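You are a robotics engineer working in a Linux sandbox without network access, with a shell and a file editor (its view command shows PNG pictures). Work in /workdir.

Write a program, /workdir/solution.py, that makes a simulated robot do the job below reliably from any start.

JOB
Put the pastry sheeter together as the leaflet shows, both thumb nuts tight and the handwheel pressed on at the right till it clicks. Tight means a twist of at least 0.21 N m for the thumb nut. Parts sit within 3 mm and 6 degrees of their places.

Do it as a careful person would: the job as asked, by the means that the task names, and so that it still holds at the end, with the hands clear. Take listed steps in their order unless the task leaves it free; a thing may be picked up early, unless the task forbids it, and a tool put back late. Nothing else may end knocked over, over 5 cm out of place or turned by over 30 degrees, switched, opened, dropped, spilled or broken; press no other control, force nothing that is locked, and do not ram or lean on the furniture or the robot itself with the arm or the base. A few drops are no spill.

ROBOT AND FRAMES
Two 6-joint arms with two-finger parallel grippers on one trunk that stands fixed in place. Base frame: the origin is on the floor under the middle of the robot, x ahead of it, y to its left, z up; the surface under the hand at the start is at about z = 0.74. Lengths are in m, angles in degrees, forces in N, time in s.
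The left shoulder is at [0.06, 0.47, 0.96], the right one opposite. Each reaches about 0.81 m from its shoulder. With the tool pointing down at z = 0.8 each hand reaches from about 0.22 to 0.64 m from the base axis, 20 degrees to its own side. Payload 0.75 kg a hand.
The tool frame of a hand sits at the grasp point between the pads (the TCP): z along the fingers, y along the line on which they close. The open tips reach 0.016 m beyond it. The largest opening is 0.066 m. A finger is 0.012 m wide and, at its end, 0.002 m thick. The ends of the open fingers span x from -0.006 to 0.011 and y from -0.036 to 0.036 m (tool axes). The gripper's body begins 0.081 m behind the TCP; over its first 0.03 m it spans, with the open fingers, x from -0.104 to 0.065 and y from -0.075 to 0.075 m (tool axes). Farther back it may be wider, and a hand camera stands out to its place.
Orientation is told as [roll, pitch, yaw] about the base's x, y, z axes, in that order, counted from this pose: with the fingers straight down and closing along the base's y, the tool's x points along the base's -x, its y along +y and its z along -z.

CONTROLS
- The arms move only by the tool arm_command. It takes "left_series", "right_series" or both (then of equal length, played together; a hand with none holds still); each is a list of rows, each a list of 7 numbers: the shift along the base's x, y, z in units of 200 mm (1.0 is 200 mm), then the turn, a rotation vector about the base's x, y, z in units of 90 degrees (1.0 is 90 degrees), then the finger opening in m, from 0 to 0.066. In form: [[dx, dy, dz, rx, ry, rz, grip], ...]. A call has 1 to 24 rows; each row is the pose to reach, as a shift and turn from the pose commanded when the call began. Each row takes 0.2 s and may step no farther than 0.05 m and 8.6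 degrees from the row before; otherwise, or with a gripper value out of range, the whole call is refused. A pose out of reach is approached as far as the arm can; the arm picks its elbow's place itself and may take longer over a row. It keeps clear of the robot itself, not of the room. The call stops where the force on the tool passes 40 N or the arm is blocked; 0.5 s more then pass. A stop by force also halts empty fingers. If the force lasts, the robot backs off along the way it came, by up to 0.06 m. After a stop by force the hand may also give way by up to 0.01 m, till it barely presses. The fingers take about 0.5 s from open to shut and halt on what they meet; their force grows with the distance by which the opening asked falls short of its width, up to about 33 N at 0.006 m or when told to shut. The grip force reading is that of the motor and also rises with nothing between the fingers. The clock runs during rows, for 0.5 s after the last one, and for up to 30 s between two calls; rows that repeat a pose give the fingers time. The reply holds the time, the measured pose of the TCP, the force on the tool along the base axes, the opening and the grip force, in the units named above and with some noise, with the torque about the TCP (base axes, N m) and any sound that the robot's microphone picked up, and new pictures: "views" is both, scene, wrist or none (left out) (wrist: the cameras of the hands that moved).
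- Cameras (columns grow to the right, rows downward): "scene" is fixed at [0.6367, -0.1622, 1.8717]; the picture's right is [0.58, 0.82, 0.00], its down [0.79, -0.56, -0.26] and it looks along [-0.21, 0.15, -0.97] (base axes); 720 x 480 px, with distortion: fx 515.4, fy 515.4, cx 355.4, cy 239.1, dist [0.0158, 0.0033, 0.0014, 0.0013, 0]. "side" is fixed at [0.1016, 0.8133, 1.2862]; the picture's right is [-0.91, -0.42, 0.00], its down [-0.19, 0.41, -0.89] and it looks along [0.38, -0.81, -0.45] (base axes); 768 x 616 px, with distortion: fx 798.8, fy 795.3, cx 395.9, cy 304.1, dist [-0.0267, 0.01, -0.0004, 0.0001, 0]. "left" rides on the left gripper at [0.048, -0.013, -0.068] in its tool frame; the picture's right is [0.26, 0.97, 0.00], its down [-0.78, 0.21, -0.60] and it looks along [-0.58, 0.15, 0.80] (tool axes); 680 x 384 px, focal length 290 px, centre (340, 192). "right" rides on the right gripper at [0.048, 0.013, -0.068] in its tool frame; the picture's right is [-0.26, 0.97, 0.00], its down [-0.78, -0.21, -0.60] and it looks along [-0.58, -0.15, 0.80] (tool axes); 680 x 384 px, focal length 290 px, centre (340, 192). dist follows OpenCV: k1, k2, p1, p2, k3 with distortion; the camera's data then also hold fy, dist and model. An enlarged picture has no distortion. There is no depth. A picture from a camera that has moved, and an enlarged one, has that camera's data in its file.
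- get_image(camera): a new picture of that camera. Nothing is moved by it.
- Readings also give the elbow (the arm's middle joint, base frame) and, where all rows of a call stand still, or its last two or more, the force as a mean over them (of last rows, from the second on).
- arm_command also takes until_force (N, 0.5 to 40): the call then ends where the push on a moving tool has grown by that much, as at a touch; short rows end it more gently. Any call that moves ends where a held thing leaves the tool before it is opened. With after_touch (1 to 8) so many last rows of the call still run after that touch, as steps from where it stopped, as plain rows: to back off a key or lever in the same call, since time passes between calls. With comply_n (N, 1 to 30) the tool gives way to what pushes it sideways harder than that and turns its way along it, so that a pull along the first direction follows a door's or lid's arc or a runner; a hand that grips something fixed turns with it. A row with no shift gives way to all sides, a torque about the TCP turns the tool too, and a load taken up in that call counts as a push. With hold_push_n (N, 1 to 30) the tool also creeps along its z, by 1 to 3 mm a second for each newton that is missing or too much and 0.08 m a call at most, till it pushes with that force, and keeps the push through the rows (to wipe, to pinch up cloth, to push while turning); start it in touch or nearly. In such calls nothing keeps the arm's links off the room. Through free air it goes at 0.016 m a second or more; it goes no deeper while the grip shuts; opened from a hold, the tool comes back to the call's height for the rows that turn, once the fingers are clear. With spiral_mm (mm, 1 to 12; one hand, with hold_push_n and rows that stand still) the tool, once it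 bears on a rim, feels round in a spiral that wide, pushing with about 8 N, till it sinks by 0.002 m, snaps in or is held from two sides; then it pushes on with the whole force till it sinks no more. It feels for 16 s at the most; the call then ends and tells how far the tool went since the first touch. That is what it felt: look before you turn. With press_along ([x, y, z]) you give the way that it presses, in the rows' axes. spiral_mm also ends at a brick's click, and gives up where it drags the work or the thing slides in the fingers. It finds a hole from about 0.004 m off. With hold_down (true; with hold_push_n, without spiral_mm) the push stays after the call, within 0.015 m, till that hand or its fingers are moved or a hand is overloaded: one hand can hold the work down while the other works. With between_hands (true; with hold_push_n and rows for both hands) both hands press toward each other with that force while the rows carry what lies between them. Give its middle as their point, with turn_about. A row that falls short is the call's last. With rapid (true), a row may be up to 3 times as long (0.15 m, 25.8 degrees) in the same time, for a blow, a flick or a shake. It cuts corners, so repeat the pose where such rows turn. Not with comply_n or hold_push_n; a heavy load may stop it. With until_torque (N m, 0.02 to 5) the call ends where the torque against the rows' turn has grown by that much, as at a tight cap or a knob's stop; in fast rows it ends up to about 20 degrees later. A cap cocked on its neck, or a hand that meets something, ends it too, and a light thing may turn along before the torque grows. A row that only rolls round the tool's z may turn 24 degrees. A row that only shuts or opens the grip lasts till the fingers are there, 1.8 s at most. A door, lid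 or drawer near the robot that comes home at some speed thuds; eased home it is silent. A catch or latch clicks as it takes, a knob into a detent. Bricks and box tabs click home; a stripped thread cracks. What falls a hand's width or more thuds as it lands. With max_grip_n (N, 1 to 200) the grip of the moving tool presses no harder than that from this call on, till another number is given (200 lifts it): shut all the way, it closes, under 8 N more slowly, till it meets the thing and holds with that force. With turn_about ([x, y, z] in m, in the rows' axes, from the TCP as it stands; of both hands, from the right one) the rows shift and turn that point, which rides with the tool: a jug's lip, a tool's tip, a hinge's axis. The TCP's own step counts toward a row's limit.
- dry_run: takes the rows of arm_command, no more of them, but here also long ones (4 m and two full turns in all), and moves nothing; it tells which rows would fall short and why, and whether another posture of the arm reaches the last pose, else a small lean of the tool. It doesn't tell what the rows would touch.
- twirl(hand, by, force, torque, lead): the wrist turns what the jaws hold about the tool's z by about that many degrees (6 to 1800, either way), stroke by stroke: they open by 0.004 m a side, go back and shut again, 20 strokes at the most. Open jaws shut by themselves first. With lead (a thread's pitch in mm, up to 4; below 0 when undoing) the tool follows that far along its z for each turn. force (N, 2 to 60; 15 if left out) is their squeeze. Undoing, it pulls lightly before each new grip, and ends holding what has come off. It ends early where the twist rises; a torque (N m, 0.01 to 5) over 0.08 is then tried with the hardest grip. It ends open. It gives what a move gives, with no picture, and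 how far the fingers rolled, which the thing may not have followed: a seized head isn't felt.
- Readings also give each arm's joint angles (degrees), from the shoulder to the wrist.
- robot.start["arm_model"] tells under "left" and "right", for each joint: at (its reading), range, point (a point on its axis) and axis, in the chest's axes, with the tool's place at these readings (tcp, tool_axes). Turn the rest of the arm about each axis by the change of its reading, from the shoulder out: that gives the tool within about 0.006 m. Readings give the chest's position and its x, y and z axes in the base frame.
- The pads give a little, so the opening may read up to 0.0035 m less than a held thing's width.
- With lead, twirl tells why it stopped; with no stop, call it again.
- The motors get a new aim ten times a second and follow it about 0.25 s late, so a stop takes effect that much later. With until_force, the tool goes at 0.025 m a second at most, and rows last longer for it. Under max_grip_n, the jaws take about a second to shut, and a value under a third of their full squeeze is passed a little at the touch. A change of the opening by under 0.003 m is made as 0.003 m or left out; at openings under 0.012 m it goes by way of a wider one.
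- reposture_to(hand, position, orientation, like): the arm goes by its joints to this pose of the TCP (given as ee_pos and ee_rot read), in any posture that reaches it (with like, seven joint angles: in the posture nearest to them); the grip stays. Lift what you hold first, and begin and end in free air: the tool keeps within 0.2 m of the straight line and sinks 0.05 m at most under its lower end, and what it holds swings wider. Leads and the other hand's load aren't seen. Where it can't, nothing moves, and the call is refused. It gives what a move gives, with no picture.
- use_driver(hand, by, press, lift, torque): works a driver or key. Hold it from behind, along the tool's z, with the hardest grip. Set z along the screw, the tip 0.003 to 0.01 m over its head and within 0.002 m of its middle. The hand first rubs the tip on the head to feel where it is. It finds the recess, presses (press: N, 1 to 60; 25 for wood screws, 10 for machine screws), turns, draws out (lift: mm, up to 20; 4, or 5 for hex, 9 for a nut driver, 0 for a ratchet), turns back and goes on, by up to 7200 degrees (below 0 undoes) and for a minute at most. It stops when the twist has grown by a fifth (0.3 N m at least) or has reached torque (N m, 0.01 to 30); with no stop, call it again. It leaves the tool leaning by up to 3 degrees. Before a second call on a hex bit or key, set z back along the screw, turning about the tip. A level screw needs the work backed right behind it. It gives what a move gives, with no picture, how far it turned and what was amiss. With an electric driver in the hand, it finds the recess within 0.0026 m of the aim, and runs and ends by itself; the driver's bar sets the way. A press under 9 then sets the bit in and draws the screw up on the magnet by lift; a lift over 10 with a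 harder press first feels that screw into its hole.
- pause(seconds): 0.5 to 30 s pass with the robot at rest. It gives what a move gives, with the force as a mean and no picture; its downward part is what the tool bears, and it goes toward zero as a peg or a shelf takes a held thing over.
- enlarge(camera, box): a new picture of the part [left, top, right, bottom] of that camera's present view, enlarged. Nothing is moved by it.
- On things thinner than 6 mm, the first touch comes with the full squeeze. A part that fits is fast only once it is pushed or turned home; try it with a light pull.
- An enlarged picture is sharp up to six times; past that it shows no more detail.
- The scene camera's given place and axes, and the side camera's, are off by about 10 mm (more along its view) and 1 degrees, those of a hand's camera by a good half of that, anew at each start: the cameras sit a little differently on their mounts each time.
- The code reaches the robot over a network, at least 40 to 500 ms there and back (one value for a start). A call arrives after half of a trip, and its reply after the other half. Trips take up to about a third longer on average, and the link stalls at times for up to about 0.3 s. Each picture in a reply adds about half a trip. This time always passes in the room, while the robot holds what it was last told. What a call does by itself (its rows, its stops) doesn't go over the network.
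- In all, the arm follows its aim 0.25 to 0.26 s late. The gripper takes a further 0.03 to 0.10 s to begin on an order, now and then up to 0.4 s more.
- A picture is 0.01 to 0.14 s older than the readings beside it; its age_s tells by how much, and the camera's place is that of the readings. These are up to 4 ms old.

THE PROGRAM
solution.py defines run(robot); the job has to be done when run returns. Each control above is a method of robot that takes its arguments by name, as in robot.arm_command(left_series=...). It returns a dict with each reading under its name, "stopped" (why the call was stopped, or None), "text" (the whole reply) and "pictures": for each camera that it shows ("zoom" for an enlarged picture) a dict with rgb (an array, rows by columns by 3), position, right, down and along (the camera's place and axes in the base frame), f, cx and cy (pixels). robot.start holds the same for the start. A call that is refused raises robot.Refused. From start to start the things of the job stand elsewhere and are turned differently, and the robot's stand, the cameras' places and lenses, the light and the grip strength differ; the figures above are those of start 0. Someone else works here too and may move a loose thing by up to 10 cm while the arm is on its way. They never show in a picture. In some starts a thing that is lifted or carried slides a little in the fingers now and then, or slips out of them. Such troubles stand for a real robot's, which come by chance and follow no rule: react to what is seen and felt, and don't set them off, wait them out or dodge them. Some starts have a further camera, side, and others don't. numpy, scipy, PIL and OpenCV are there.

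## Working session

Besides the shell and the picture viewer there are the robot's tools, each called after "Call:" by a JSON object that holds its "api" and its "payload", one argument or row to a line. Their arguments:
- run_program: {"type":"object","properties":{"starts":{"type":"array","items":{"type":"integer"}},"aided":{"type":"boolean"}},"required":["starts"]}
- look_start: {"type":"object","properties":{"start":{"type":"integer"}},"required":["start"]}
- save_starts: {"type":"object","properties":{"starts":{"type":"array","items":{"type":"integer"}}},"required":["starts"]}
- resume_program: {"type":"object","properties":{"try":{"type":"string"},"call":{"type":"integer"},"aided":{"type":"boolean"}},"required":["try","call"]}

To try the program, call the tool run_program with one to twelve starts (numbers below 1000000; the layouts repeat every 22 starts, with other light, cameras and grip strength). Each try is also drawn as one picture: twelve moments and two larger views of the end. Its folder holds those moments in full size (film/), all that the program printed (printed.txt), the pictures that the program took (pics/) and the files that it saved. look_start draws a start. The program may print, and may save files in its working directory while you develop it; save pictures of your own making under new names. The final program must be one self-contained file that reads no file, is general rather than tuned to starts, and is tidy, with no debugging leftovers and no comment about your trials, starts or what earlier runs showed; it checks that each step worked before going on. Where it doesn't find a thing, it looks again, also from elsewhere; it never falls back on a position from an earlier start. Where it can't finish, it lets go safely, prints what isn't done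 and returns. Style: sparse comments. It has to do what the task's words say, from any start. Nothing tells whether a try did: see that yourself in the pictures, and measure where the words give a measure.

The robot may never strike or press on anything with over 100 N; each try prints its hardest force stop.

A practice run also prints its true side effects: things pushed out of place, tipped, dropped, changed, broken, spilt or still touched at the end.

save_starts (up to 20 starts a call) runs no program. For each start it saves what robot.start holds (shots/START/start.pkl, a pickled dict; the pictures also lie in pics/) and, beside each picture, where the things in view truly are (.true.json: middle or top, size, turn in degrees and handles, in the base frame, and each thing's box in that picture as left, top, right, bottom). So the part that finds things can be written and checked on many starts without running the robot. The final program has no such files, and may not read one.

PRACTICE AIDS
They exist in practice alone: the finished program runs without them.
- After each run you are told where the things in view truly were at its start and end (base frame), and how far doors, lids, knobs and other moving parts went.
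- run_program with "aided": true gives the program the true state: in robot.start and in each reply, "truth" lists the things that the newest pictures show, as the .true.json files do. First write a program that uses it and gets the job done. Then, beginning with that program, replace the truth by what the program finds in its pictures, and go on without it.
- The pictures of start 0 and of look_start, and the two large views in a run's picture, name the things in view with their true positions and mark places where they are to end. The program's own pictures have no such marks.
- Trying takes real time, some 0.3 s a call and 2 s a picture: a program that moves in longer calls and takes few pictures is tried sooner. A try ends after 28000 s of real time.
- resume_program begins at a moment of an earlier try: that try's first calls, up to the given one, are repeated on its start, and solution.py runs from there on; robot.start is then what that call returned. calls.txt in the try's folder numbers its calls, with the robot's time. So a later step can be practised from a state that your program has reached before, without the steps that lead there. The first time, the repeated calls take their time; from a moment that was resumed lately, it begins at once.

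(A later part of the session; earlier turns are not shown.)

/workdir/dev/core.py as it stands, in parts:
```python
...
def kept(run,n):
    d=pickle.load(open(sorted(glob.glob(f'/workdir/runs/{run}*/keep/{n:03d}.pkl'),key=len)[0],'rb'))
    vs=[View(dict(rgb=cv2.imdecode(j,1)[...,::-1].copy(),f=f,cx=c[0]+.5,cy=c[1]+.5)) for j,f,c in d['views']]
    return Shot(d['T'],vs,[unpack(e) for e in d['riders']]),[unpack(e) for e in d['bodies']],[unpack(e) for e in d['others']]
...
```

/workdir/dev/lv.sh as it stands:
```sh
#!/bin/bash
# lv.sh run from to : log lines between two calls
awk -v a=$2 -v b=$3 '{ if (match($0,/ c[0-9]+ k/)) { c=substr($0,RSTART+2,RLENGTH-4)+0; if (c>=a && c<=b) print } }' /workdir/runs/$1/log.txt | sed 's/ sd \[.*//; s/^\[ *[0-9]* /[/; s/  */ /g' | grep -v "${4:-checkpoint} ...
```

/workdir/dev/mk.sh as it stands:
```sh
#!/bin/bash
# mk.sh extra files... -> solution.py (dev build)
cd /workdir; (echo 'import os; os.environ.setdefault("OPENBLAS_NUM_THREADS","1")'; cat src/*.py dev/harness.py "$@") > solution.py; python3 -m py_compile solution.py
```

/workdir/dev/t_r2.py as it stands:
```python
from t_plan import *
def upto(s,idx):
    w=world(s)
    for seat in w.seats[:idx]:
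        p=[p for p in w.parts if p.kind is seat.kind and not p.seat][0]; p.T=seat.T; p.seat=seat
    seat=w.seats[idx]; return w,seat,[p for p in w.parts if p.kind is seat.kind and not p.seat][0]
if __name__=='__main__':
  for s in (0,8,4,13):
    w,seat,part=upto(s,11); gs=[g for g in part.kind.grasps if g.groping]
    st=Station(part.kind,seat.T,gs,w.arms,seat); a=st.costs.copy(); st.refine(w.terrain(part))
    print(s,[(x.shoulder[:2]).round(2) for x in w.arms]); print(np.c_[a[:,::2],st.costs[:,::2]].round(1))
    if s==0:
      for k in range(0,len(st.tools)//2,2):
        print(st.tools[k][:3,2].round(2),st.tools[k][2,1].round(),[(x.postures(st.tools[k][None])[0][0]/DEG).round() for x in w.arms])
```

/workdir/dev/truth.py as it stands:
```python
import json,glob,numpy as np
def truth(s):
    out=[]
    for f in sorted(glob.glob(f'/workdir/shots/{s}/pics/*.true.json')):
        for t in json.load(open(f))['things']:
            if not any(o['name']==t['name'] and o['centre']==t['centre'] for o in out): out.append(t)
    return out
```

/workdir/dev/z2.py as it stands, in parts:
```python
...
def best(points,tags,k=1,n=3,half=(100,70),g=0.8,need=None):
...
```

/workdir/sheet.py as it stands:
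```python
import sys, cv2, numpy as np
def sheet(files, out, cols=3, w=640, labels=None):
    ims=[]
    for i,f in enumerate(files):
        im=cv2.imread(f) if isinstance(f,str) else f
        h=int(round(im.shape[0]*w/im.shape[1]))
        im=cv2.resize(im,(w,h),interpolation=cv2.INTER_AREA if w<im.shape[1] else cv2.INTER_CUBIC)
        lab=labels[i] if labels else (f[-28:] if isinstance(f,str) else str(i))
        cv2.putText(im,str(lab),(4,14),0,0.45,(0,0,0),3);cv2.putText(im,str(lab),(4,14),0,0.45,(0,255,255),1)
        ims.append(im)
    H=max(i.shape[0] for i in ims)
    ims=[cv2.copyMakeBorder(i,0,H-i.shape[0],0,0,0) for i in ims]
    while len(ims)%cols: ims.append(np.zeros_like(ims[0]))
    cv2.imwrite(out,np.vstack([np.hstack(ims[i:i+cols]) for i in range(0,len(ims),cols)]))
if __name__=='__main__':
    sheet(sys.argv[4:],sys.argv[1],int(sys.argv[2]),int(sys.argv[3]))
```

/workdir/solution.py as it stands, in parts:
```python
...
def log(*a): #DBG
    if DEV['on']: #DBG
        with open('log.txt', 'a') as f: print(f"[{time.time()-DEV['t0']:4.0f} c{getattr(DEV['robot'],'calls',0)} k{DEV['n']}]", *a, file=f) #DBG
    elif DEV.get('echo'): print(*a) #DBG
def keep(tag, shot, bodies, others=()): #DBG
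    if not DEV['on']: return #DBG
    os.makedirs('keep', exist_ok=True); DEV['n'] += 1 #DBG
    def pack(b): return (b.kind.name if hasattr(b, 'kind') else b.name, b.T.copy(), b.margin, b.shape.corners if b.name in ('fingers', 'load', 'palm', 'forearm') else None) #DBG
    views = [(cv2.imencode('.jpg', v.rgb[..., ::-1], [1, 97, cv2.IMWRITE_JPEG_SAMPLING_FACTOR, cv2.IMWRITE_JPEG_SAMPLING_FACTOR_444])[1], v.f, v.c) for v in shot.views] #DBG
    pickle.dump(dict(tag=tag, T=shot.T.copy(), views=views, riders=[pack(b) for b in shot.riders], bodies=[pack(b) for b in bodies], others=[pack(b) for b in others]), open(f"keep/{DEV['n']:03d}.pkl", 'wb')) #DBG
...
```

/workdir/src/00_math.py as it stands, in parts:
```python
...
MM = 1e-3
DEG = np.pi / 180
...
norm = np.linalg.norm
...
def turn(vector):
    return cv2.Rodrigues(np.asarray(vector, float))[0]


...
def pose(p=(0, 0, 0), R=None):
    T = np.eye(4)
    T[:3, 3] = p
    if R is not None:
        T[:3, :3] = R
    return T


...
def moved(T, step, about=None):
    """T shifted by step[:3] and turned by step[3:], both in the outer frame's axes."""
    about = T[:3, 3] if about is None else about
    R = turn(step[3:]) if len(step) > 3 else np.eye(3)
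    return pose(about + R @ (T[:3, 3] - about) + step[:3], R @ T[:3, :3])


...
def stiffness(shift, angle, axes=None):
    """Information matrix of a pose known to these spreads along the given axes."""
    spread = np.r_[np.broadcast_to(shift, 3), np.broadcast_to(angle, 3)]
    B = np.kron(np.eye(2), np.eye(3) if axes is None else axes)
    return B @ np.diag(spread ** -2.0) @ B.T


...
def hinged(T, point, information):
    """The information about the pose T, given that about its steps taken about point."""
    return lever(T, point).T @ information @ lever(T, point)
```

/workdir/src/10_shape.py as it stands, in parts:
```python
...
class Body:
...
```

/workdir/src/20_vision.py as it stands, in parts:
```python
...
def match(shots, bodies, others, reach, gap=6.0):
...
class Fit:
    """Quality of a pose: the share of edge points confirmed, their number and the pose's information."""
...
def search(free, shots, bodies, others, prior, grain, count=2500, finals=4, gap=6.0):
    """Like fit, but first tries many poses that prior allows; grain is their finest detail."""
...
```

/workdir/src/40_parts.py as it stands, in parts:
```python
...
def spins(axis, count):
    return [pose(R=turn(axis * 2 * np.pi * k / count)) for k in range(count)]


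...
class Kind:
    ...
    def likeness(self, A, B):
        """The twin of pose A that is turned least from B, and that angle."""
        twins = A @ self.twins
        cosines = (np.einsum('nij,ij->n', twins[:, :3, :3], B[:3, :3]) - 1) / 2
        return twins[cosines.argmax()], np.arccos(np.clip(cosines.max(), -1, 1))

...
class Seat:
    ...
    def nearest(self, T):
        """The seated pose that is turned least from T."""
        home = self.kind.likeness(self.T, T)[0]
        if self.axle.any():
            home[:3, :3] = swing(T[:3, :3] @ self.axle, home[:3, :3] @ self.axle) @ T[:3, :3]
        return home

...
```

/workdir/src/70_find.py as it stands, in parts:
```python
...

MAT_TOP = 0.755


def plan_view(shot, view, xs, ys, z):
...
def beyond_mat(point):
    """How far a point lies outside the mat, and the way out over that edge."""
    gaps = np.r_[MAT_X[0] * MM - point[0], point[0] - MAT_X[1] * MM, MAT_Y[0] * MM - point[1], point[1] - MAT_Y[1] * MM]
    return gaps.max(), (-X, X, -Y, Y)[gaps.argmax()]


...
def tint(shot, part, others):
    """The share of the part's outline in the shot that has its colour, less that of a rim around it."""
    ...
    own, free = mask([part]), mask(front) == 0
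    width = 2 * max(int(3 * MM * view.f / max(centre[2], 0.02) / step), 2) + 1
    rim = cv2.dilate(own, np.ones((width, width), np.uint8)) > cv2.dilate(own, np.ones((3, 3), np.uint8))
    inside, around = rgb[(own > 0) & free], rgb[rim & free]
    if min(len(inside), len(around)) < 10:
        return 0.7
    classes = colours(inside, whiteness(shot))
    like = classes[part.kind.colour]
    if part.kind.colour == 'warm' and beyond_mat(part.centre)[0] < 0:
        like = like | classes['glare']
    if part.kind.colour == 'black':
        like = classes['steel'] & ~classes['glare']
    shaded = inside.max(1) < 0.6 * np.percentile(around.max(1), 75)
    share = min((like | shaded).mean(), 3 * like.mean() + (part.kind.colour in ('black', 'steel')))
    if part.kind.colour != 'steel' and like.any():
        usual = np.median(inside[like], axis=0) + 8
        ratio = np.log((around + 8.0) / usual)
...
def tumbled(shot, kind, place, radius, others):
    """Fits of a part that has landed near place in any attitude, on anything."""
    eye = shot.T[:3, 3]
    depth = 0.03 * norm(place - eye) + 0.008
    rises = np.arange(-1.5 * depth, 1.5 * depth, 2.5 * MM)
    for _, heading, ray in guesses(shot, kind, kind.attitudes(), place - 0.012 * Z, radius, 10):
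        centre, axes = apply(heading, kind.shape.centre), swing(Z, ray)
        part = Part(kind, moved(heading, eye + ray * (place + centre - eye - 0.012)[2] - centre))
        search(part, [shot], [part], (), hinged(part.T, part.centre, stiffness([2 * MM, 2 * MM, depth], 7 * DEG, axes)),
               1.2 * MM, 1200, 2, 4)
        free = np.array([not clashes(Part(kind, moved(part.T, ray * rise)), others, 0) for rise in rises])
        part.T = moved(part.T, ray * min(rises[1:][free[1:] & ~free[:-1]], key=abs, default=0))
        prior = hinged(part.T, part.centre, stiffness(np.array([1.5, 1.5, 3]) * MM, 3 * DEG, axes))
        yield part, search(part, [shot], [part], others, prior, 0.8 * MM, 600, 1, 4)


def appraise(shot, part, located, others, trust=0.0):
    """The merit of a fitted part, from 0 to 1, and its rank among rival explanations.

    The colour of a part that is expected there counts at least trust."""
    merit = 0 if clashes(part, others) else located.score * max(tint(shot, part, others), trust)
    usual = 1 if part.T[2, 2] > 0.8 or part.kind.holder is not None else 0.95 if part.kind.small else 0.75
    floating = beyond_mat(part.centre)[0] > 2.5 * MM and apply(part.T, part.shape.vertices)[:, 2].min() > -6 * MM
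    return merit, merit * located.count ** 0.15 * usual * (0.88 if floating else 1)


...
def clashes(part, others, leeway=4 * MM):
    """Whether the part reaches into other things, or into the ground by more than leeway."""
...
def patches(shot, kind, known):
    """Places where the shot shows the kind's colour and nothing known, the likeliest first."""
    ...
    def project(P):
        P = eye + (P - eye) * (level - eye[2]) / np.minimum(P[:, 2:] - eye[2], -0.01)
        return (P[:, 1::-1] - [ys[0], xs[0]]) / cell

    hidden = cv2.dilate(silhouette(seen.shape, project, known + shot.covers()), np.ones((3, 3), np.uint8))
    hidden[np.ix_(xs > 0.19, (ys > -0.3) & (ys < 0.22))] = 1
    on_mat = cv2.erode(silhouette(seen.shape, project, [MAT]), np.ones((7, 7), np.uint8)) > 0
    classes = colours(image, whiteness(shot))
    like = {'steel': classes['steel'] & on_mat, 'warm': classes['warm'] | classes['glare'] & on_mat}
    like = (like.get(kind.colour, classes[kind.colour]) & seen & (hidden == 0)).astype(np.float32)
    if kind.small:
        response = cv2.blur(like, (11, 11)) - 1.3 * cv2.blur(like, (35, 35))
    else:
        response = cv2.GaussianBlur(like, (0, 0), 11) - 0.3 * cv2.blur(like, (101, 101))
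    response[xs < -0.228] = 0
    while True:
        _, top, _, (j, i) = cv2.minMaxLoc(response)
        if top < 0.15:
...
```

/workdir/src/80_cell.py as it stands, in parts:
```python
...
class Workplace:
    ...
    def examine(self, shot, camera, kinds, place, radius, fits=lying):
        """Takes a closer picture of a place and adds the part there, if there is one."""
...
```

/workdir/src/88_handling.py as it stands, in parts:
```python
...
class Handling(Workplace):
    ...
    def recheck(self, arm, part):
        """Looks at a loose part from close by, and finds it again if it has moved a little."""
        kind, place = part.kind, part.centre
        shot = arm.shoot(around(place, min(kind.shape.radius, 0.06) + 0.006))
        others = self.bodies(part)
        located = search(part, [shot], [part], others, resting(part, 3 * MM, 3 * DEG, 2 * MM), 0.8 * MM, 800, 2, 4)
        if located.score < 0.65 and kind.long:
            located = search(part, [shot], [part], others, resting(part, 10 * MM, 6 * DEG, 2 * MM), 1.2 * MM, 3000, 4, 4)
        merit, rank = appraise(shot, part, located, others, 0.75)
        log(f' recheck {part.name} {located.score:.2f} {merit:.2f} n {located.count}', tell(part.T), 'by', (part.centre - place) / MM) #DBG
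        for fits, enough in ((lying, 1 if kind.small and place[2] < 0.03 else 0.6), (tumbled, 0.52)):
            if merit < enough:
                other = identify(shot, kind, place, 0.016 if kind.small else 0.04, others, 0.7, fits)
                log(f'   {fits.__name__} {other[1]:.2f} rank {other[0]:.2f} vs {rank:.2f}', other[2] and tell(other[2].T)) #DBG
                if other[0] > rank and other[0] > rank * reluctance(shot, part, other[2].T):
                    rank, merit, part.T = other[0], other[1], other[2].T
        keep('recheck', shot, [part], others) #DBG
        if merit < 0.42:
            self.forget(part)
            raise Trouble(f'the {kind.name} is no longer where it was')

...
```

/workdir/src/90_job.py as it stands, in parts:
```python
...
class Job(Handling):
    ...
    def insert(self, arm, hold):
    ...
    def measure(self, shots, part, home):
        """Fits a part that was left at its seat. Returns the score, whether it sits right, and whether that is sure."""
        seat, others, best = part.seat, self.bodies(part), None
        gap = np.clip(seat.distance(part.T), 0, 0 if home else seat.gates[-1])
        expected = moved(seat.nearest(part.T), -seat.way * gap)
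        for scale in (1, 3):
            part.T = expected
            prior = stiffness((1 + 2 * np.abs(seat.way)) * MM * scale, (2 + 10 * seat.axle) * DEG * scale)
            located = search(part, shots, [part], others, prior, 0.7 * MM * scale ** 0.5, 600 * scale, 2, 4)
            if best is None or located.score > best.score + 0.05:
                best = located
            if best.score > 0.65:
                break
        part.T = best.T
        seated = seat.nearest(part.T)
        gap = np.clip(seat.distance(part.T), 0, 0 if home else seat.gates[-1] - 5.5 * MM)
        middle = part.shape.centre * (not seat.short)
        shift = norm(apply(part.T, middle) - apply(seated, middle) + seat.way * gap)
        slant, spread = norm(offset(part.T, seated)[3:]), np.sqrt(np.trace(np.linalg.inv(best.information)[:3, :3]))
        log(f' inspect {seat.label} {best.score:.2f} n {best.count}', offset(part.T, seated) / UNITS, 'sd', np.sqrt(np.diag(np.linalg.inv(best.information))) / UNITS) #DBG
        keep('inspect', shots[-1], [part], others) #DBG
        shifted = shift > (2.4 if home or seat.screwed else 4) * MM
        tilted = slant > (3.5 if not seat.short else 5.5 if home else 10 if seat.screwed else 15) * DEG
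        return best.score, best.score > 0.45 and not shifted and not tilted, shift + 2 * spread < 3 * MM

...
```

```bash
cd /workdir; cat > dev/fin.sh <<'E'
#!/bin/bash
# final tidy build -> solution.py
cd /workdir
python3 - <<'P'
import glob, re
text = '\n\n'.join(''.join(l for l in open(f) if not l.rstrip().endswith('#DBG')).strip('\n') + '\n' for f in sorted(glob.glob('src/*.py')) if '05_dbg' not in f)
open('solution.py', 'w').write(re.sub(r'\n{4,}', '\n\n\n', text))
P
python3 -m py_compile solution.py && python3 -m pyflakes solution.py 2>/dev/null; wc -l solution.py; grep -n 'log(\|keep(\|DBG\|checkpoint' solution.py | grep -v 'np.log('
E
chmod +x dev/fin.sh; dev/fin.sh; cd dev; cat t_drops.py; python3 t_drops.py 028 030 031 032 033 2>&1 | tail -40
```

```text
2690 solution.py
from core import *
import re
K=kinds(); make_kinds=lambda: K
for f in sorted(sum((glob.glob(f'/workdir/runs/{r}_*/log.txt') for r in sys.argv[1:]),[])):
    L=open(f).read().split('\n'); run=f.split('/')[-2]
    for i,l in enumerate(L):
        if 'TROUBLE' in l and ('left the tool' in l or 'slipped out' in l):
            c=int(re.search(r' c(\d+) ',l).group(1)); job=job_at(run,c)
            arm=[a for a in job.arms if a.load]
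            prev=[x for x in L[:i-1] if 'checkpoint' not in x][-1]
            print(run,c,arm and (arm[0].load.name,(apply(arm[0].tool@arm[0].load.T,arm[0].load.shape.centre)/MM).round()),'| after:',prev.split(']',1)[1][:70])
    print(run,'picks',sum(' shut ' in l for l in L),end='; ')
028_start23 picks 3; 028_start25 picks 5; 028_start26 picks 18; 028_start28 picks 18; 028_start30 picks 0; 028_start31 picks 3; 028_start33 picks 8; 028_start37 picks 5; 028_start38 362 ('dough table', array([  64., -182.,  147.])) | after:   plan back dough table: right g224 w24 cost 6.8 via 0 tilt [58] open 
028_start38 picks 14; 028_start43 178 ('lower bearing', array([-183.,  118.,   56.])) | after:   shut 20.3 of 20.7 force 33.1 [ 1.3  -0.72  0.5   0.02 -0.22  0.  ]
028_start43 picks 6; 030_start42 picks 23; 030_start52 575 ('thumb nut', array([ -56., -233.,  115.])) | after:   plan left thumb nut: right g102 w28 cost 1.1 via 0 [1.1] tilt [49] o
030_start52 763 ('thumb nut', array([  39., -224.,  120.])) | after:   plan right thumb nut: right g102 w28 cost 1.7 via 0 [1.7] tilt [51] 
030_start52 picks 23; 031_start36 picks 7; 031_start40 picks 13; 031_start45 182 ('lower bearing', array([-176., -133.,   55.])) | after:   plan right lower bearing: left g240 w34 cost 19.1 via 2 [0.6, 0.5, 0
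031_start45 684 ('thumb nut', array([  -7., -400.,   50.])) | after:   shut 28.3 of 28.5 force 33.1 [-0.61 -0.56 -1.25 -0.57  0.14 -0.02]
031_start45 picks 26; 031_start46 picks 1; 031_start47 143 ('lower bearing', array([-176.,  193.,   47.])) | after:   plan right lower bearing: left g240 w21 cost 9.3 via 1 [0.2, 0.5, 1.
031_start47 455 ('dough table', array([-55.,   2., 226.])) | after:   plan front dough table: right g204 w2 cost 0.3 via 0 [0.3] tilt [1] 
031_start47 picks 16; 031_start50 picks 18; 031_start53 398 ('dough table', array([   1., -297.,   47.])) | after:   shut 2.2 of 2.5 force 33.0 [-0.87  1.36  1.09  0.22  0.11  0.01]
031_start53 picks 23; 031_start59 795 ('handwheel', array([  -0., -131.,  107.])) | after:   shut 13.3 of 14.0 force 32.7 [ 0.61 -0.39  1.48  0.07 -0.04 -0.1 ]
031_start59 picks 21; 031_start61 picks 22; 031_start65 744 ('handwheel', array([  -1., -129.,  106.])) | after:  == handwheel
031_start65 picks 22; 032_start66 picks 19; 032_start68 picks 0; 032_start71 picks 21; 032_start73 picks 4; 032_start76 picks 18; 032_start78 picks 20; 032_start79 148 ('lower bearing', array([-185.,  372.,   53.])) | after:   plan right lower bearing: left g240 w21 cost 4.2 via 0 [4.2] tilt [4
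032_start79 171 ('lower bearing', array([-164.,  328.,   48.])) | after:   shut 20.2 of 20.7 force 31.5 [-1.12  0.53 -0.46 -0.41  0.28  0.21]
032_start79 picks 4; 032_start80 picks 9; 032_start82 picks 19; 032_start85 picks 26; 033_start101 634 ('thumb nut', array([-147., -335.,   40.])) | after:   shut 27.9 of 28.5 force 33.0 [-0.26  0.05  0.81 -0.04  0.14 -0.09]
033_start101 picks 23; 033_start104 picks 12; 033_start109 picks 27; 033_start90 picks 17; 033_start91 picks 2; 033_start92 picks 26; 033_start93 picks 13; 033_start94 picks 32; 033_start95 picks 29; 033_start98 picks 25; 
```

```bash
cd /workdir; ls dev/*.py | xargs -n1 basename | tr '\n' ' '; echo; dev/lv.sh 033_start95 195 260 'checkpoint\|sheeter\|above' 200
```

```text
c2.py cal_frame.py calp.py core.py drift.py dry.py e1.py ed.py ev_found.py ex0.py ex1.py fi3.py fing0.py fing1.py fing2.py firstfeel.py fr1.py fr2.py fr3.py fr4.py fr5.py fr6.py fr7.py harness.py inj.py kin1.py kin2.py lg.py loc1.py look7.py mv.py mv1.py pecks.py pm.py pnp0.py reg_scene.py show.py t1.py t_20.py t_21.py t_b.py t_bl.py t_cl.py t_col.py t_drop.py t_drops.py t_feel.py t_feel2.py t_flip.py t_id.py t_id2.py t_mat.py t_near.py t_nut.py t_nut2.py t_pan.py t_plan.py t_plan2.py t_plan3.py t_r2.py t_r3.py t_re.py t_re2.py t_resc.py t_rise.py t_rol.py t_sh.py t_st.py t_stall.py t_stall2.py t_tuck.py t_w.py t_wh.py tq.py tray.py truth.py x_drop.py x_fi.py x_fr.py x_go.py x_par.py x_res.py x_survey.py x_t.py z1.py z2.py 
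[c195 k79] recheck steel roller 0.78 0.78 n 243 p=[ 9.3 290.5 21.5] r=[-0.4 -0. -0.1] by [ 0.23 1.39 -0.51]
[c197 k80] at grasp [ 0.08 0.56 -0.08 0.04 -0.07 0.12]
[c198 k80] shut 37.0 of 37.0 force 33.1 [ 0.19 0.96 -1.47 0.14 0.03 -0.11]
[c200 k80] feel 0.80 n 191 slip 1 [0.03 0.08 0.01 0.05 0.64 0.15] sway [0. 0. 0. 0. 0. 0.]
[c200 k81] == steel roller
[c201 k82] plan steel roller: left g98 w37 cost 13.4 via 1 [1.2, 3.2, 0.8] tilt [16] open 50 rel 0 p=[-125. 93.1 19. ] r=[0. 0. 0.]
[c202 k82] INJECT steel roller p=[-15. 185.4 193.8] r=[ -9.8 -12.5 0. ]
[c203 k82] ! arm_command None ['heard: thud']
[c203 k82] TROUBLE injected drop
[c203 k82] == steel roller
[c209 k83] overview 0.69
[c210 k84] confirm steel roller 0.10 0.00 n 367 p=[ 8.8 290.7 22.4] r=[-0.5 -0. 2.4]
[c211 k86] examine scene lying [-20. 200. 8.] [('steel roller', 0.43)] p=[-21.3 172.3 18.8] r=[ 0. -0.2 -174.3]
[c212 k87] examine scene tumbled [-20. 200. 8.] [('steel roller', 0.64)] p=[-15.7 173. 37.6] r=[122. 29.9 122.4]
[c217 k87] recheck steel roller 0.76 0.75 n 276 p=[-16.4 172.7 40.1] r=[119. 29.3 125.7] by [-0.57 -0.33 2.48]
[c217 k88] plan steel roller: left g22 w37 cost 13.5 via 1 [0.0, 2.0, 2.0, 0.8] tilt [2, 15] open 43 rel 0 p=[-125. 53. 19.] r=[0. 0. 0.]
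[c221 k88] recheck steel roller 0.72 0.72 n 234 p=[-15.6 173.8 37.5] r=[120. 29.5 124.9] by [ 0.68 1.12 -2.55]
[c223 k89] at grasp [-0.66 1.73 -0.6 0.17 0.13 0.09]
[c224 k89] shut 37.4 of 37.0 force 32.8 [-0.35 1.92 -1.01 0.19 0.03 0.09]
[c226 k89] feel 0.79 n 202 slip 1 [ 0.54 0.02 -0.51 -0.04 -0.17 -0.15] sway [0. 0. 0. 0. 0. 0.]
[c226 k90] == steel roller
[c227 k91] plan steel roller: left g98 w37 cost 13.0 via 1 [2.1, 2.0, 0.8] tilt [15] open 43 rel 0 p=[-125. 53. 19.] r=[0. 0. 0.]
[c230 k91] feel 0.79 n 202 slip 1 [-0.06 -0.02 -0.02 -0.01 0.1 -0.04] sway [0. 0. 0. 0. 0. 0.]
[c233 k92] set down [ 0.57 -0.84 -0.81 -0.45 -0.01 0.17]
[c236 k92] == steel roller
[c237 k93] plan steel roller: right g10 w37 cost 3.3 via 0 [1.8, 1.3] tilt [21, 21] open 50 rel 3 
[c242 k93] recheck steel roller 0.79 0.79 n 307 p=[-122.7 52.5 18.2] r=[-0.2 0. -0.1] by [ 1.73 0.3 -0.78]
[c244 k94] at grasp [ 0.42 -0.24 1.63 -0.16 -0.05 -0.03]
[c245 k94] shut 37.4 of 37.0 force 33.0 [ 0.42 -0.14 1.43 -0.16 -0.05 0.07]
[c247 k94] feel 0.84 n 157 slip 1 [ 0.51 -0.37 -0.12 0.04 0.32 -0.21] sway [0. 0. 0. 0. 0. 0.]
[c247 k95] == steel roller
[c248 k96] plan steel roller: right g98 w37 cost 0.9 via 0 [0.9] tilt [21] open 50 rel 1 
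[c251 k96] sight right wrong 0.5 score 0.72 n 211 [ 0.31 0.01 0.22 -0.02 0.05 0.03]
[c252 k97] feel 0.70 n 318 slip 8 [ 0.23 -0.09 -0.04 0.02 -0.02 -0.09] sway [-0.2 0.09 -0.7 -0.17 0. -0.05]
[c256 k99] sight right wrong 0.5 score 0.93 n 211 [ 0.2 0.52 0.22 -0.12 -0.03 -0. ]
[c257 k100] feel 0.63 n 300 slip 8 [-0.14 -0.05 -0.05 0.01 -0.1 -0.05] sway [ 0.04 -0.26 -0.57 -0.27 -0. -0.06]
[c260 k102] peck [ 0.09 0.26 14.02 -0.06 -0.09 0.21]
```

```bash
cd /workdir; cat dev/t_id2.py dev/t_re.py; sed -n '/^class Fit/,/^def fit/p' src/20_vision.py
```

```text
from core import *
K=kinds(); ims=[]
for a in sys.argv[1:]:
    r,n,nm,*how=a.split(':'); sh,b,o=kept(r,int(n)); place=b[0].centre; rows=[]; t=time.time()
    k=[k for k in K.values() if nm in k.name][0]
    for p,f in (tumbled if how else lying)(sh,k,place,0.016 if k.small else 0.05,o):
        m,rk=appraise(sh,p,f,o)
        rows.append((rk,f'  {nm} rank {rk:.2f} {f.score:.2f} n {f.count} tint {tint(sh,p,o):.2f} clash {int(clashes(p,o))} c={(p.centre/MM).round()} up={p.T[2,:3].round(2)}',p))
    print(a,f'{time.time()-t:.1f}s'); rows.sort(key=lambda r:-r[0])
    for _,t,p in rows[:2]: print(t); ims.append(draw(sh,sh.views[-1],[p],o,crop=30,gap=5,up=2))
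sheet(ims,'../v/a.png',6,280)
from core import *
DEV['echo']=True
import re
class A:
    def __init__(s,sh): s.sh=sh
    def shoot(s,*a): return s.sh
for a in sys.argv[1:]:
    r,n=a.split(':'); sh,b,o=kept(r,int(n)); h=Handling.__new__(Handling); h.parts=[p for p in o if hasattr(p,'kind')]+b
    try: h.recheck(A(sh),b[0])
    except Trouble as t: print(t)
    print('->',tell(b[0].T))
sh,b,o=kept('032_start68',23); h=Handling.__new__(Handling); h.parts=[p for p in o if hasattr(p,'kind')]; h.kinds=kinds(); h.seats=make_seats(h.kinds); h.closer=lambda s,c,p:s
b[0].kind.fall=np.array([.1,-.33,.1]); h.rummage(sh,'scene',b[0].kind,4); b[0].kind.fall=np.array([.1,-.33,.1]); h.parts.pop(); h.rummage(sh,'scene',b[0].kind,1)
class Fit:
    """Quality of a pose: the share of edge points confirmed, their number and the pose's information."""

    def __init__(self, T, matches, information):
        support = np.concatenate([m.support() for m in matches] + [np.zeros(0)])
        self.T, self.count, self.information = T, len(support), information
        self.score, self.evidence = support.sum() / (len(support) + 10), (support - 0.4).sum()


def fit(free, shots, bodies, others, reach, prior, centre=None, gap=6.0):
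```

```bash
cd /workdir/dev; cat show.py; python3 show.py 3 520 033_start95:87 033_start95:88:0 033_start95:94:0; grep -n "steel" ../runs/033_start95/log.txt | sed -n '/inspect/p' | cut -c1-200
```

```text
# show.py cols width run:n[:view[:crop]] ...
from core import *
ims=[];lab=[]
for a in sys.argv[3:]:
    r=a.split(':'); sh,b,o=kept(r[0],int(r[1])); v=sh.views[int(r[2]) if len(r)>2 and r[2] else -1]
    ims.append(draw(sh,v,b,o+b,crop=int(r[3]) if len(r)>3 else None,gap=7,up=1.5)); lab.append(a)
sheet(ims,'/workdir/v/a.png',int(sys.argv[1]),int(sys.argv[2]),lab)
187:[ 963 c267 k105]  inspect steel roller 0.72 n 309 [-1.03 -0.98  0.27  0.38 -0.    0.09] sd [0.14 0.61 1.11 0.39 7.27 0.11]
189:[ 971 c270 k107]  inspect steel roller 0.70 n 748 [-1.02 -1.08 -0.23  0.08 -0.    0.07] sd [0.06 0.05 0.08 0.1  2.19 0.08]
```

View /workdir/v/a.png

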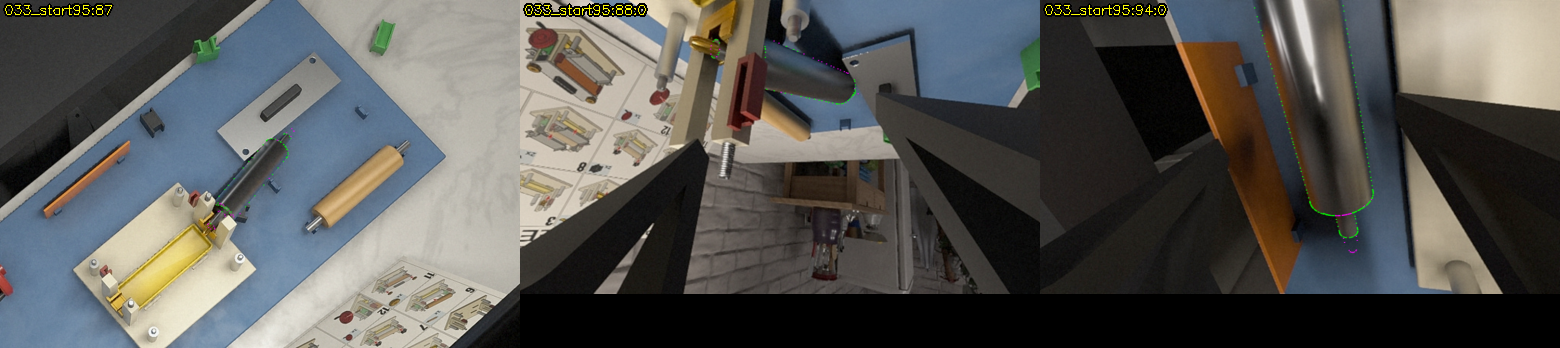

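```bash
cd /workdir/dev; sed -n '/^def kept/,/^def /p' core.py | head -30; sed -n '/^def match/,/^class Fit/p' ../src/20_vision.py; cat > t_end.py <<'E'
from core import *
import re
half=pose(R=turn(Z*np.pi))
for f in sorted(sum((glob.glob(f'/workdir/runs/{r}*/log.txt') for r in sys.argv[1:]),[])):
    run=f.split('/')[-2]; out=[]
    for l in open(f):
        if re.search(r'(recheck|inspect|confirm) steel|examine.*steel',l):
            n=int(re.search(r' k(\d+)\]',l).group(1))+1
            sh,b,o=kept(run,n)
            if not b: continue
            ev=[Fit(None,match([sh],[Body(b[0].shape,b[0].T@H)],o,0.8*MM,2),None).evidence for H in (pose(),half)]
            out.append(f"{l.split(']')[1].split()[0][:3]}{n}:{ev[1]-ev[0]:.0f}")
    print(run,*out)
E
python3 t_end.py 032 033
```

```text
def kept(run,n):
    d=pickle.load(open(sorted(glob.glob(f'/workdir/runs/{run}*/keep/{n:03d}.pkl'),key=len)[0],'rb'))
    vs=[View(dict(rgb=cv2.imdecode(j,1)[...,::-1].copy(),f=f,cx=c[0]+.5,cy=c[1]+.5)) for j,f,c in d['views']]
    return Shot(d['T'],vs,[unpack(e) for e in d['riders']]),[unpack(e) for e in d['bodies']],[unpack(e) for e in d['others']]
def loadall(p):
def match(shots, bodies, others, reach, gap=6.0):
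    found = []
    for shot in shots:
        for view in shot.views:
            for body in bodies:
                P, t = shot.visible(view, body, others, gap)
                if len(P):
                    found.append(Matches(shot, view, body, P, t, reach))
    return found


class Fit:
032_start66 con16:-15 rec74:-7 ins86:-1
032_start68 con16:-16
032_start71 con16:-19 rec105:-5 ins117:-2 ins119:-1
032_start73 con16:-12 rec70:1
032_start76 con16:-8 rec76:-7 ins88:-1 ins90:-3
032_start78 con16:-12 rec86:-9 rec91:-6 ins103:-11 ins105:-5
032_start79 con16:-23
032_start80 con16:-17 rec81:-11 rec82:-9 rec84:-9 rec91:-11 ins104:-5 ins106:1 ins108:-10 rec110:-6
032_start82 con16:-14 rec70:-8 ins82:-0
032_start85 con16:-14 rec76:-0 rec82:-3 rec88:0 rec94:-4 rec100:1 rec105:-13 rec106:-1 rec111:-14 ins123:-1
033_start101 con16:-19 rec67:-8 con72:-5 exa74:-5 rec74:-5 ins86:-1 ins88:1
033_start104 con16:-19
033_start109 con16:-14 rec84:-10 rec89:1 rec94:-5 rec95:-10 ins107:-4 ins109:-4
033_start90 con16:-13 rec70:-9 con75:-0 exa77:-12 rec77:-12 ins90:-5 ins92:-10
033_start91 con16:-10
033_start92 con16:-17 rec77:-6 rec82:-8 rec83:-8 ins96:-2
033_start93 con16:-16 rec89:-9 con94:-1 exa96:-5 exa98:12 con98:12 exa100:0 con100:0 exa102:-4 con102:-4 exa104:0 con104:0 exa106:0 con106:0 exa108:-17 con108:-17 exa110:2 con110:2 exa112:11 con112:11 exa114:0 con114:0 exa116:-191 con118:-1 exa120:10 con120:10 exa122:-0 con122:-0 exa124:-4 con124:-4 exa126:0 con126:0 exa128:0 con128:0 exa130:-12 con130:-12 exa132:2 con132:2 exa134:10 con134:10 exa136:0 con136:0 exa138:-194 con140:-0 exa142:11 con142:11 exa144:2 con144:2 exa146:-4 con146:-4 exa148:0 con148:0 exa150:0 con150:0 exa152:-18 con152:-18 exa154:3 con154:3 exa156:11 con156:11 exa158:0 con158:0 exa160:-187 con162:-1 exa164:11 con164:11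 exa166:2 con166:2 exa168:-4 con168:-4 exa170:0 con170:0 exa172:0 con172:0 exa174:-16 con174:-16 exa176:2 con176:2 exa178:12 con178:12 exa180:-1 rec180:-1 rec181:-1 rec182:0 con185:-1 exa187:10 con187:10 exa189:-0 con189:-0 exa191:-4 con191:-4 exa193:0 con193:0 exa195:0 con195:0 exa197:-16 con197:-16 exa199:3 con199:3 exa201:10 con201:10 exa203:0 con203:0 exa205:-181 con240:-0 exa242:-1 con276:-1
033_start94 con16:-21 rec94:-9 con98:-23 rec99:-11 ins108:-3
033_start95 con16:-17 rec80:-2 con85:0 exa87:10 exa88:6 rec88:6 rec89:6 rec94:8 ins106:8 ins108:4
033_start98 con16:-17 rec92:-7 con97:-1 exa100:-13 exa101:-12 exa102:-7 exa103:-1 exa104:9 con104:9 exa106:-6 rec106:-6 ins118:-1 ins120:-1
```

```bash
cd /workdir; cp -r src src_bak_033; cat dev/t_r3.py; python3 - <<'E'
import sys; sys.path.insert(0,'/workdir/dev'); from ed import sub
sub('70', "if part.kind.colour == 'warm' and beyond_mat(part.centre)[0] < 0:", "if part.kind.colour == 'warm' and part.kind.small and beyond_mat(part.centre)[0] < 0:")
sub('70', """        part.T = moved(part.T, ray * min(rises[1:][free[1:] & ~free[:-1]], key=abs, default=0))
        prior = hinged(part.T, part.centre, stiffness(np.array([1.5, 1.5, 3]) * MM, 3 * DEG, axes))
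        yield part, search(part, [shot], [part], others, prior, 0.8 * MM, 600, 1, 4)
""", """        landings = rises[1:][free[1:] & ~free[:-1]]
        if len(landings):
            part.T = moved(part.T, ray * min(landings, key=abs))
            prior = hinged(part.T, part.centre, stiffness(np.array([1.5, 1.5, 3]) * MM, 3 * DEG, axes))
            yield part, search(part, [shot], [part], others, prior, 0.8 * MM, 600, 1, 4)


def tell_ends(shots, part, others):
    \"\"\"Turns a fitted part end for end if the shots clearly agree better with that.\"\"\"
    if part.kind.long and part.kind.likeness(part.T @ HALF_TURN, part.T)[1] > 1:
        both = [Fit(T, match(shots, [Body(part.shape, T)], others, 0.8 * MM, 2), None) for T in (part.T, part.T @ HALF_TURN)]
        part.T = both[int(both[1].evidence > both[0].evidence + 3)].T
""")
sub('70', """    merit = 0 if clashes(part, others) else""", """    tell_ends([shot], part, others)
    merit = 0 if clashes(part, others) else""")
sub('70', """    like = {'steel': classes['steel'] & on_mat, 'warm': classes['warm'] | classes['glare'] & on_mat}
""", """    strayed = classes['black'] & (xs[:, None] > -0.2) & (kind.fall is not None)
    like = {'steel': classes['steel'] & on_mat | strayed, 'warm': classes['warm'] | classes['glare'] & on_mat & kind.small}
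""")
sub('70', "MAT_TOP = 0.755\n", "MAT_TOP = 0.755\nHALF_TURN = spins(Z, 2)[1]\n")
sub('90', """        part.T = best.T
        seated = seat.nearest(part.T)""", """        part.T = best.T
        tell_ends(shots, part, others)
        seated = seat.nearest(part.T)""")
sub('88', "(tumbled, 0.52)):", "(tumbled, 0.52 if kind.fall is None else 0.68)):")
E
cat dev/t_id.py | head -40; cat dev/ev_found.py | head -40; cat dev/t_col.py | head -30
```

```text
from t_r2 import *
rng=np.random.default_rng(0)
cases={'g':(11,X),'wu':(15,Y),'wd':(15,(-0.38,-1,0)),'pu':(0,Z),'ps':(0,X),'tu':(9,Z),'ts':(9,X),'b':(12,(0.7,0,0.7))}
for c in sys.argv[2:]:
  idx,down=cases[c]
  for s in map(int,sys.argv[1].split(',')):
    w,seat,part=upto(s,idx); c0=part.centre; out=[]; ter=w.terrain(part)
    for n in range(10):
      for _ in range(200):
        T=pose(c0*[1,1,0]+np.r_[rng.normal(size=2)*0.04,0],turn(Z*rng.uniform(0,6.3)))@part.kind.rest(down)
        if beyond_mat(T[:3,3])[0]<-0.01 and Terrain(w.bodies(part)).clearance(apply(T,part.kind.skin))>2: break
      part.T=T; st=Station(part.kind,T,part.kind.grasps,w.arms); a=np.isfinite(st.costs).sum(); st.refine(ter)
      m=plan(w,part,seat) if n<4 else 0
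      out.append(f'{len(st.tools)}/{a}/{np.isfinite(st.costs).sum()}'+('' if n>=4 else f'[{m.cost:.0f}]' if m else '[X]'))
    print(c,s,' '.join(out),flush=True)
from core import *
K=kinds(); ims=[]
for a in sys.argv[1:]:
    r,n,names=a.split(':'); sh,b,o=kept(r,int(n)); out=[]
    place=b[0].centre; t=time.time()
    for nm in names.split(','):
        k=[k for k in K.values() if nm in k.name][0]
        m,p=identify(sh,k,place,0.016 if k.small else 0.04,o); out.append((m,p))
    print(a,[round(float(m),2) for m,p in out],f'{time.time()-t:.1f}s',tell(max(out,key=lambda f:f[0])[1].T))
    ims.append(draw(sh,sh.views[-1],[max(out,key=lambda f:f[0])[1]],o,crop=40,gap=7,up=1.5))
sheet(ims,'../v/a.png',5,300)
from core import *
K=kinds()
for d in sorted(glob.glob(f'../runs/{sys.argv[1]}_start*')):
    s=int(d.split('start')[-1]); F=pickle.load(open(d+'/found.pkl','rb')); tr=truth(s); W=true_world(tr); out=[]
    for t in tr:
        c=apply(inv(W),t['centre']); P=[Part(K[n],T) for n,T in F['parts'] if n==t['name']]
        p=min(P,key=lambda p:norm(p.centre-c)) if P else None
        if p is None or norm(p.centre-c)>0.03: out.append(f"MISS {t['name']} {(c/MM).round()} tilt {t['tilt']}"); continue
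        tilt=np.degrees(np.arccos(p.T[2,2])); e=(p.centre-c)/MM
        if (norm(e[:2])>7 or abs(e[2])>3 or abs(tilt-t['tilt'])>10) and p.kind.holder is None: out.append(f"{t['name']} {(c/MM).round()} err {e.round()} tilt {tilt:.0f}/{t['tilt']}")
    print(s,'; '.join(out), open(d+'/log.txt').read().split('END')[-1].strip())
from core import *
KINDS=make_kinds(); TS=pickle.load(open('scene_T.pkl','rb')); ims=[]
PAL={'mat':(120,60,0),'steel':(150,150,150),'black':(0,0,0),'warm':(0,140,255),'green':(0,255,0),'glare':(255,255,255)}
for s in (23,24,25,28,35,38,33,26):
    p=start(s)['pictures']['scene']; sh=Shot(TS[s],[View(p)])
    im,seen=plan_view(sh,sh.views[0],np.arange(0.2,-0.24,-0.003),np.arange(0.6,-0.6,-0.003),0.008)
    w=whiteness(sh); c=colours(im,w); o=np.zeros(im.shape,np.uint8)
    for k,v in PAL.items(): o[c[k]]=v
    ims+= [im[...,::-1].astype(np.uint8),o]; print(s,w)
sheet(ims,'../v/a.png',4,400)
```

```bash
cd /workdir/dev; cat > t_gl.py <<'E'
from core import *
import re
for f in sorted(sum((glob.glob(f'/workdir/runs/{r}*/log.txt') for r in sys.argv[1:]),[])):
    run=f.split('/')[-2]; out=[]
    for l in open(f):
        if 'checkpoint' in l: break
        m=re.search(r"confirm (wood|fing|hand)\S* ?\S* [\d.]+ ([\d.]+) n",l) or re.search(r"'(flour) pan', ([\d.]+)",l)
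        if m:
            n=int(re.search(r' k(\d+)\]',l).group(1))+('confirm' in l)
            try: sh,b,o=kept(run,n)
            except IndexError: continue
            if not b: continue
            t=tint(sh,b[0],o); s=f"{m.group(1)} {m.group(2)} t{t:.2f}"
            if 'flour' in l:
                P=list(itertools.islice(patches(sh,b[0].kind,o),3)); s+=' '+' '.join(f'{norm((p-b[0].centre)[:2])/MM:.0f}mm:{v:.2f}' for p,v in P)
            out.append(s)
    print(run,' | '.join(out))
E
python3 t_gl.py 031 032 033
```

```text
031_start36 wood 0.75 t1.00 | fing 0.89 t1.00 | hand 0.79 t1.00 | flour 0.81 t1.00 4mm:0.67 53mm:0.61 60mm:0.51
031_start40 wood 0.81 t1.00 | fing 0.89 t1.00 | hand 0.78 t1.00 | flour 0.8 t1.00 6mm:0.68 50mm:0.59 62mm:0.50
031_start45 wood 0.74 t1.00 | fing 0.91 t1.00 | hand 0.78 t1.00 | flour 0.77 t1.00 9mm:0.68 47mm:0.60 65mm:0.48
031_start46 wood 0.74 t1.00 | fing 0.84 t1.00 | hand 0.73 t1.00 | flour 0.84 t1.00 29mm:0.72 28mm:0.67 85mm:0.27
031_start47 wood 0.76 t1.00 | fing 0.90 t1.00 | hand 0.70 t1.00 | flour 0.81 t1.00 5mm:0.67 51mm:0.60 61mm:0.51
031_start50 wood 0.70 t1.00 | fing 0.88 t1.00 | hand 0.70 t1.00 | flour 0.84 t1.00 1mm:0.68 55mm:0.58 58mm:0.52
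031_start53 wood 0.77 t1.00 | fing 0.89 t1.00 | hand 0.73 t1.00 | flour 0.9 t1.00 5mm:0.69 51mm:0.59 61mm:0.52
031_start59 wood 0.74 t1.00 | fing 0.88 t1.00 | hand 0.74 t1.00 | flour 0.89 t1.00 9mm:0.68 47mm:0.60 65mm:0.49
031_start61 wood 0.75 t1.00 | fing 0.81 t1.00 | hand 0.75 t1.00 | flour 0.92 t1.00 9mm:0.67 48mm:0.60 65mm:0.49
031_start65 wood 0.75 t1.00 | fing 0.85 t1.00 | hand 0.78 t1.00 | flour 0.9 t1.00 16mm:0.71 40mm:0.65 72mm:0.38
032_start66 wood 0.72 t1.00 | fing 0.75 t1.00 | hand 0.82 t1.00 | flour 0.8 t1.00 3mm:0.67 53mm:0.56 59mm:0.54
032_start68 wood 0.72 t1.00 | fing 0.88 t1.00 | hand 0.83 t1.00 | flour 0.84 t1.00 23mm:0.71 34mm:0.66 79mm:0.35
032_start71 wood 0.79 t1.00 | fing 0.85 t1.00 | hand 0.75 t1.00 | flour 0.87 t1.00 11mm:0.67 45mm:0.61 67mm:0.44
032_start73 wood 0.79 t1.00 | fing 0.76 t1.00 | hand 0.78 t1.00 | flour 0.86 t1.00 2mm:0.69 54mm:0.57 58mm:0.56
032_start76 wood 0.77 t1.00 | fing 0.90 t1.00 | hand 0.73 t1.00 | flour 0.78 t1.00 3mm:0.69 53mm:0.59 59mm:0.55
032_start78 wood 0.69 t1.00 | fing 0.88 t1.00 | hand 0.74 t1.00 | flour 0.84 t1.00 3mm:0.68 53mm:0.57 59mm:0.54
032_start79 wood 0.80 t1.00 | fing 0.84 t1.00 | hand 0.74 t1.00 | flour 0.8 t1.00 1mm:0.67 56mm:0.55 56mm:0.53
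032_start80 wood 0.74 t1.00 | fing 0.88 t1.00 | hand 0.74 t1.00 | flour 0.8 t1.00 9mm:0.66 47mm:0.60 65mm:0.48
032_start82 wood 0.75 t1.00 | fing 0.88 t1.00 | hand 0.76 t1.00 | flour 0.89 t1.00 5mm:0.68 51mm:0.57 61mm:0.51
032_start85 wood 0.76 t1.00 | fing 0.89 t1.00 | hand 0.78 t1.00 | flour 0.77 t1.00 15mm:0.67 41mm:0.62 72mm:0.41
033_start101 wood 0.80 t1.00 | fing 0.90 t1.00 | hand 0.74 t1.00 | flour 0.76 t1.00 3mm:0.67 53mm:0.56 59mm:0.53
033_start104 wood 0.81 t1.00 | fing 0.84 t1.00 | hand 0.76 t1.00 | flour 0.81 t1.00 3mm:0.66 54mm:0.55 58mm:0.53
033_start109 wood 0.75 t1.00 | fing 0.83 t1.00 | hand 0.68 t1.00 | flour 0.81 t1.00 14mm:0.68 42mm:0.61 70mm:0.39
033_start90 wood 0.77 t1.00 | fing 0.84 t1.00 | hand 0.79 t1.00 | flour 0.83 t1.00 27mm:0.73 30mm:0.68 83mm:0.31
033_start91 wood 0.80 t1.00 | fing 0.84 t1.00 | hand 0.76 t1.00 | flour 0.85 t1.00 4mm:0.68 52mm:0.61 60mm:0.52
033_start92 wood 0.69 t1.00 | fing 0.83 t1.00 | hand 0.76 t1.00 | flour 0.74 t1.00 5mm:0.68 51mm:0.58 61mm:0.52
033_start93 wood 0.78 t1.00 | fing 0.86 t1.00 | hand 0.75 t1.00 | flour 0.84 t1.00 9mm:0.68 47mm:0.62 65mm:0.45
033_start94 wood 0.70 t1.00 | fing 0.89 t1.00 | hand 0.70 t1.00 | flour 0.79 t1.00 1mm:0.67 55mm:0.56 57mm:0.53
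033_start95 wood 0.68 t1.00 | fing 0.71 t1.00 | hand 0.72 t1.00 | flour 0.79 t1.00 2mm:0.67 55mm:0.55 57mm:0.53
033_start98 wood 0.71 t1.00 | fing 0.84 t1.00 | hand 0.67 t1.00 | flour 0.72 t1.00 9mm:0.68 47mm:0.62 65mm:0.45
```

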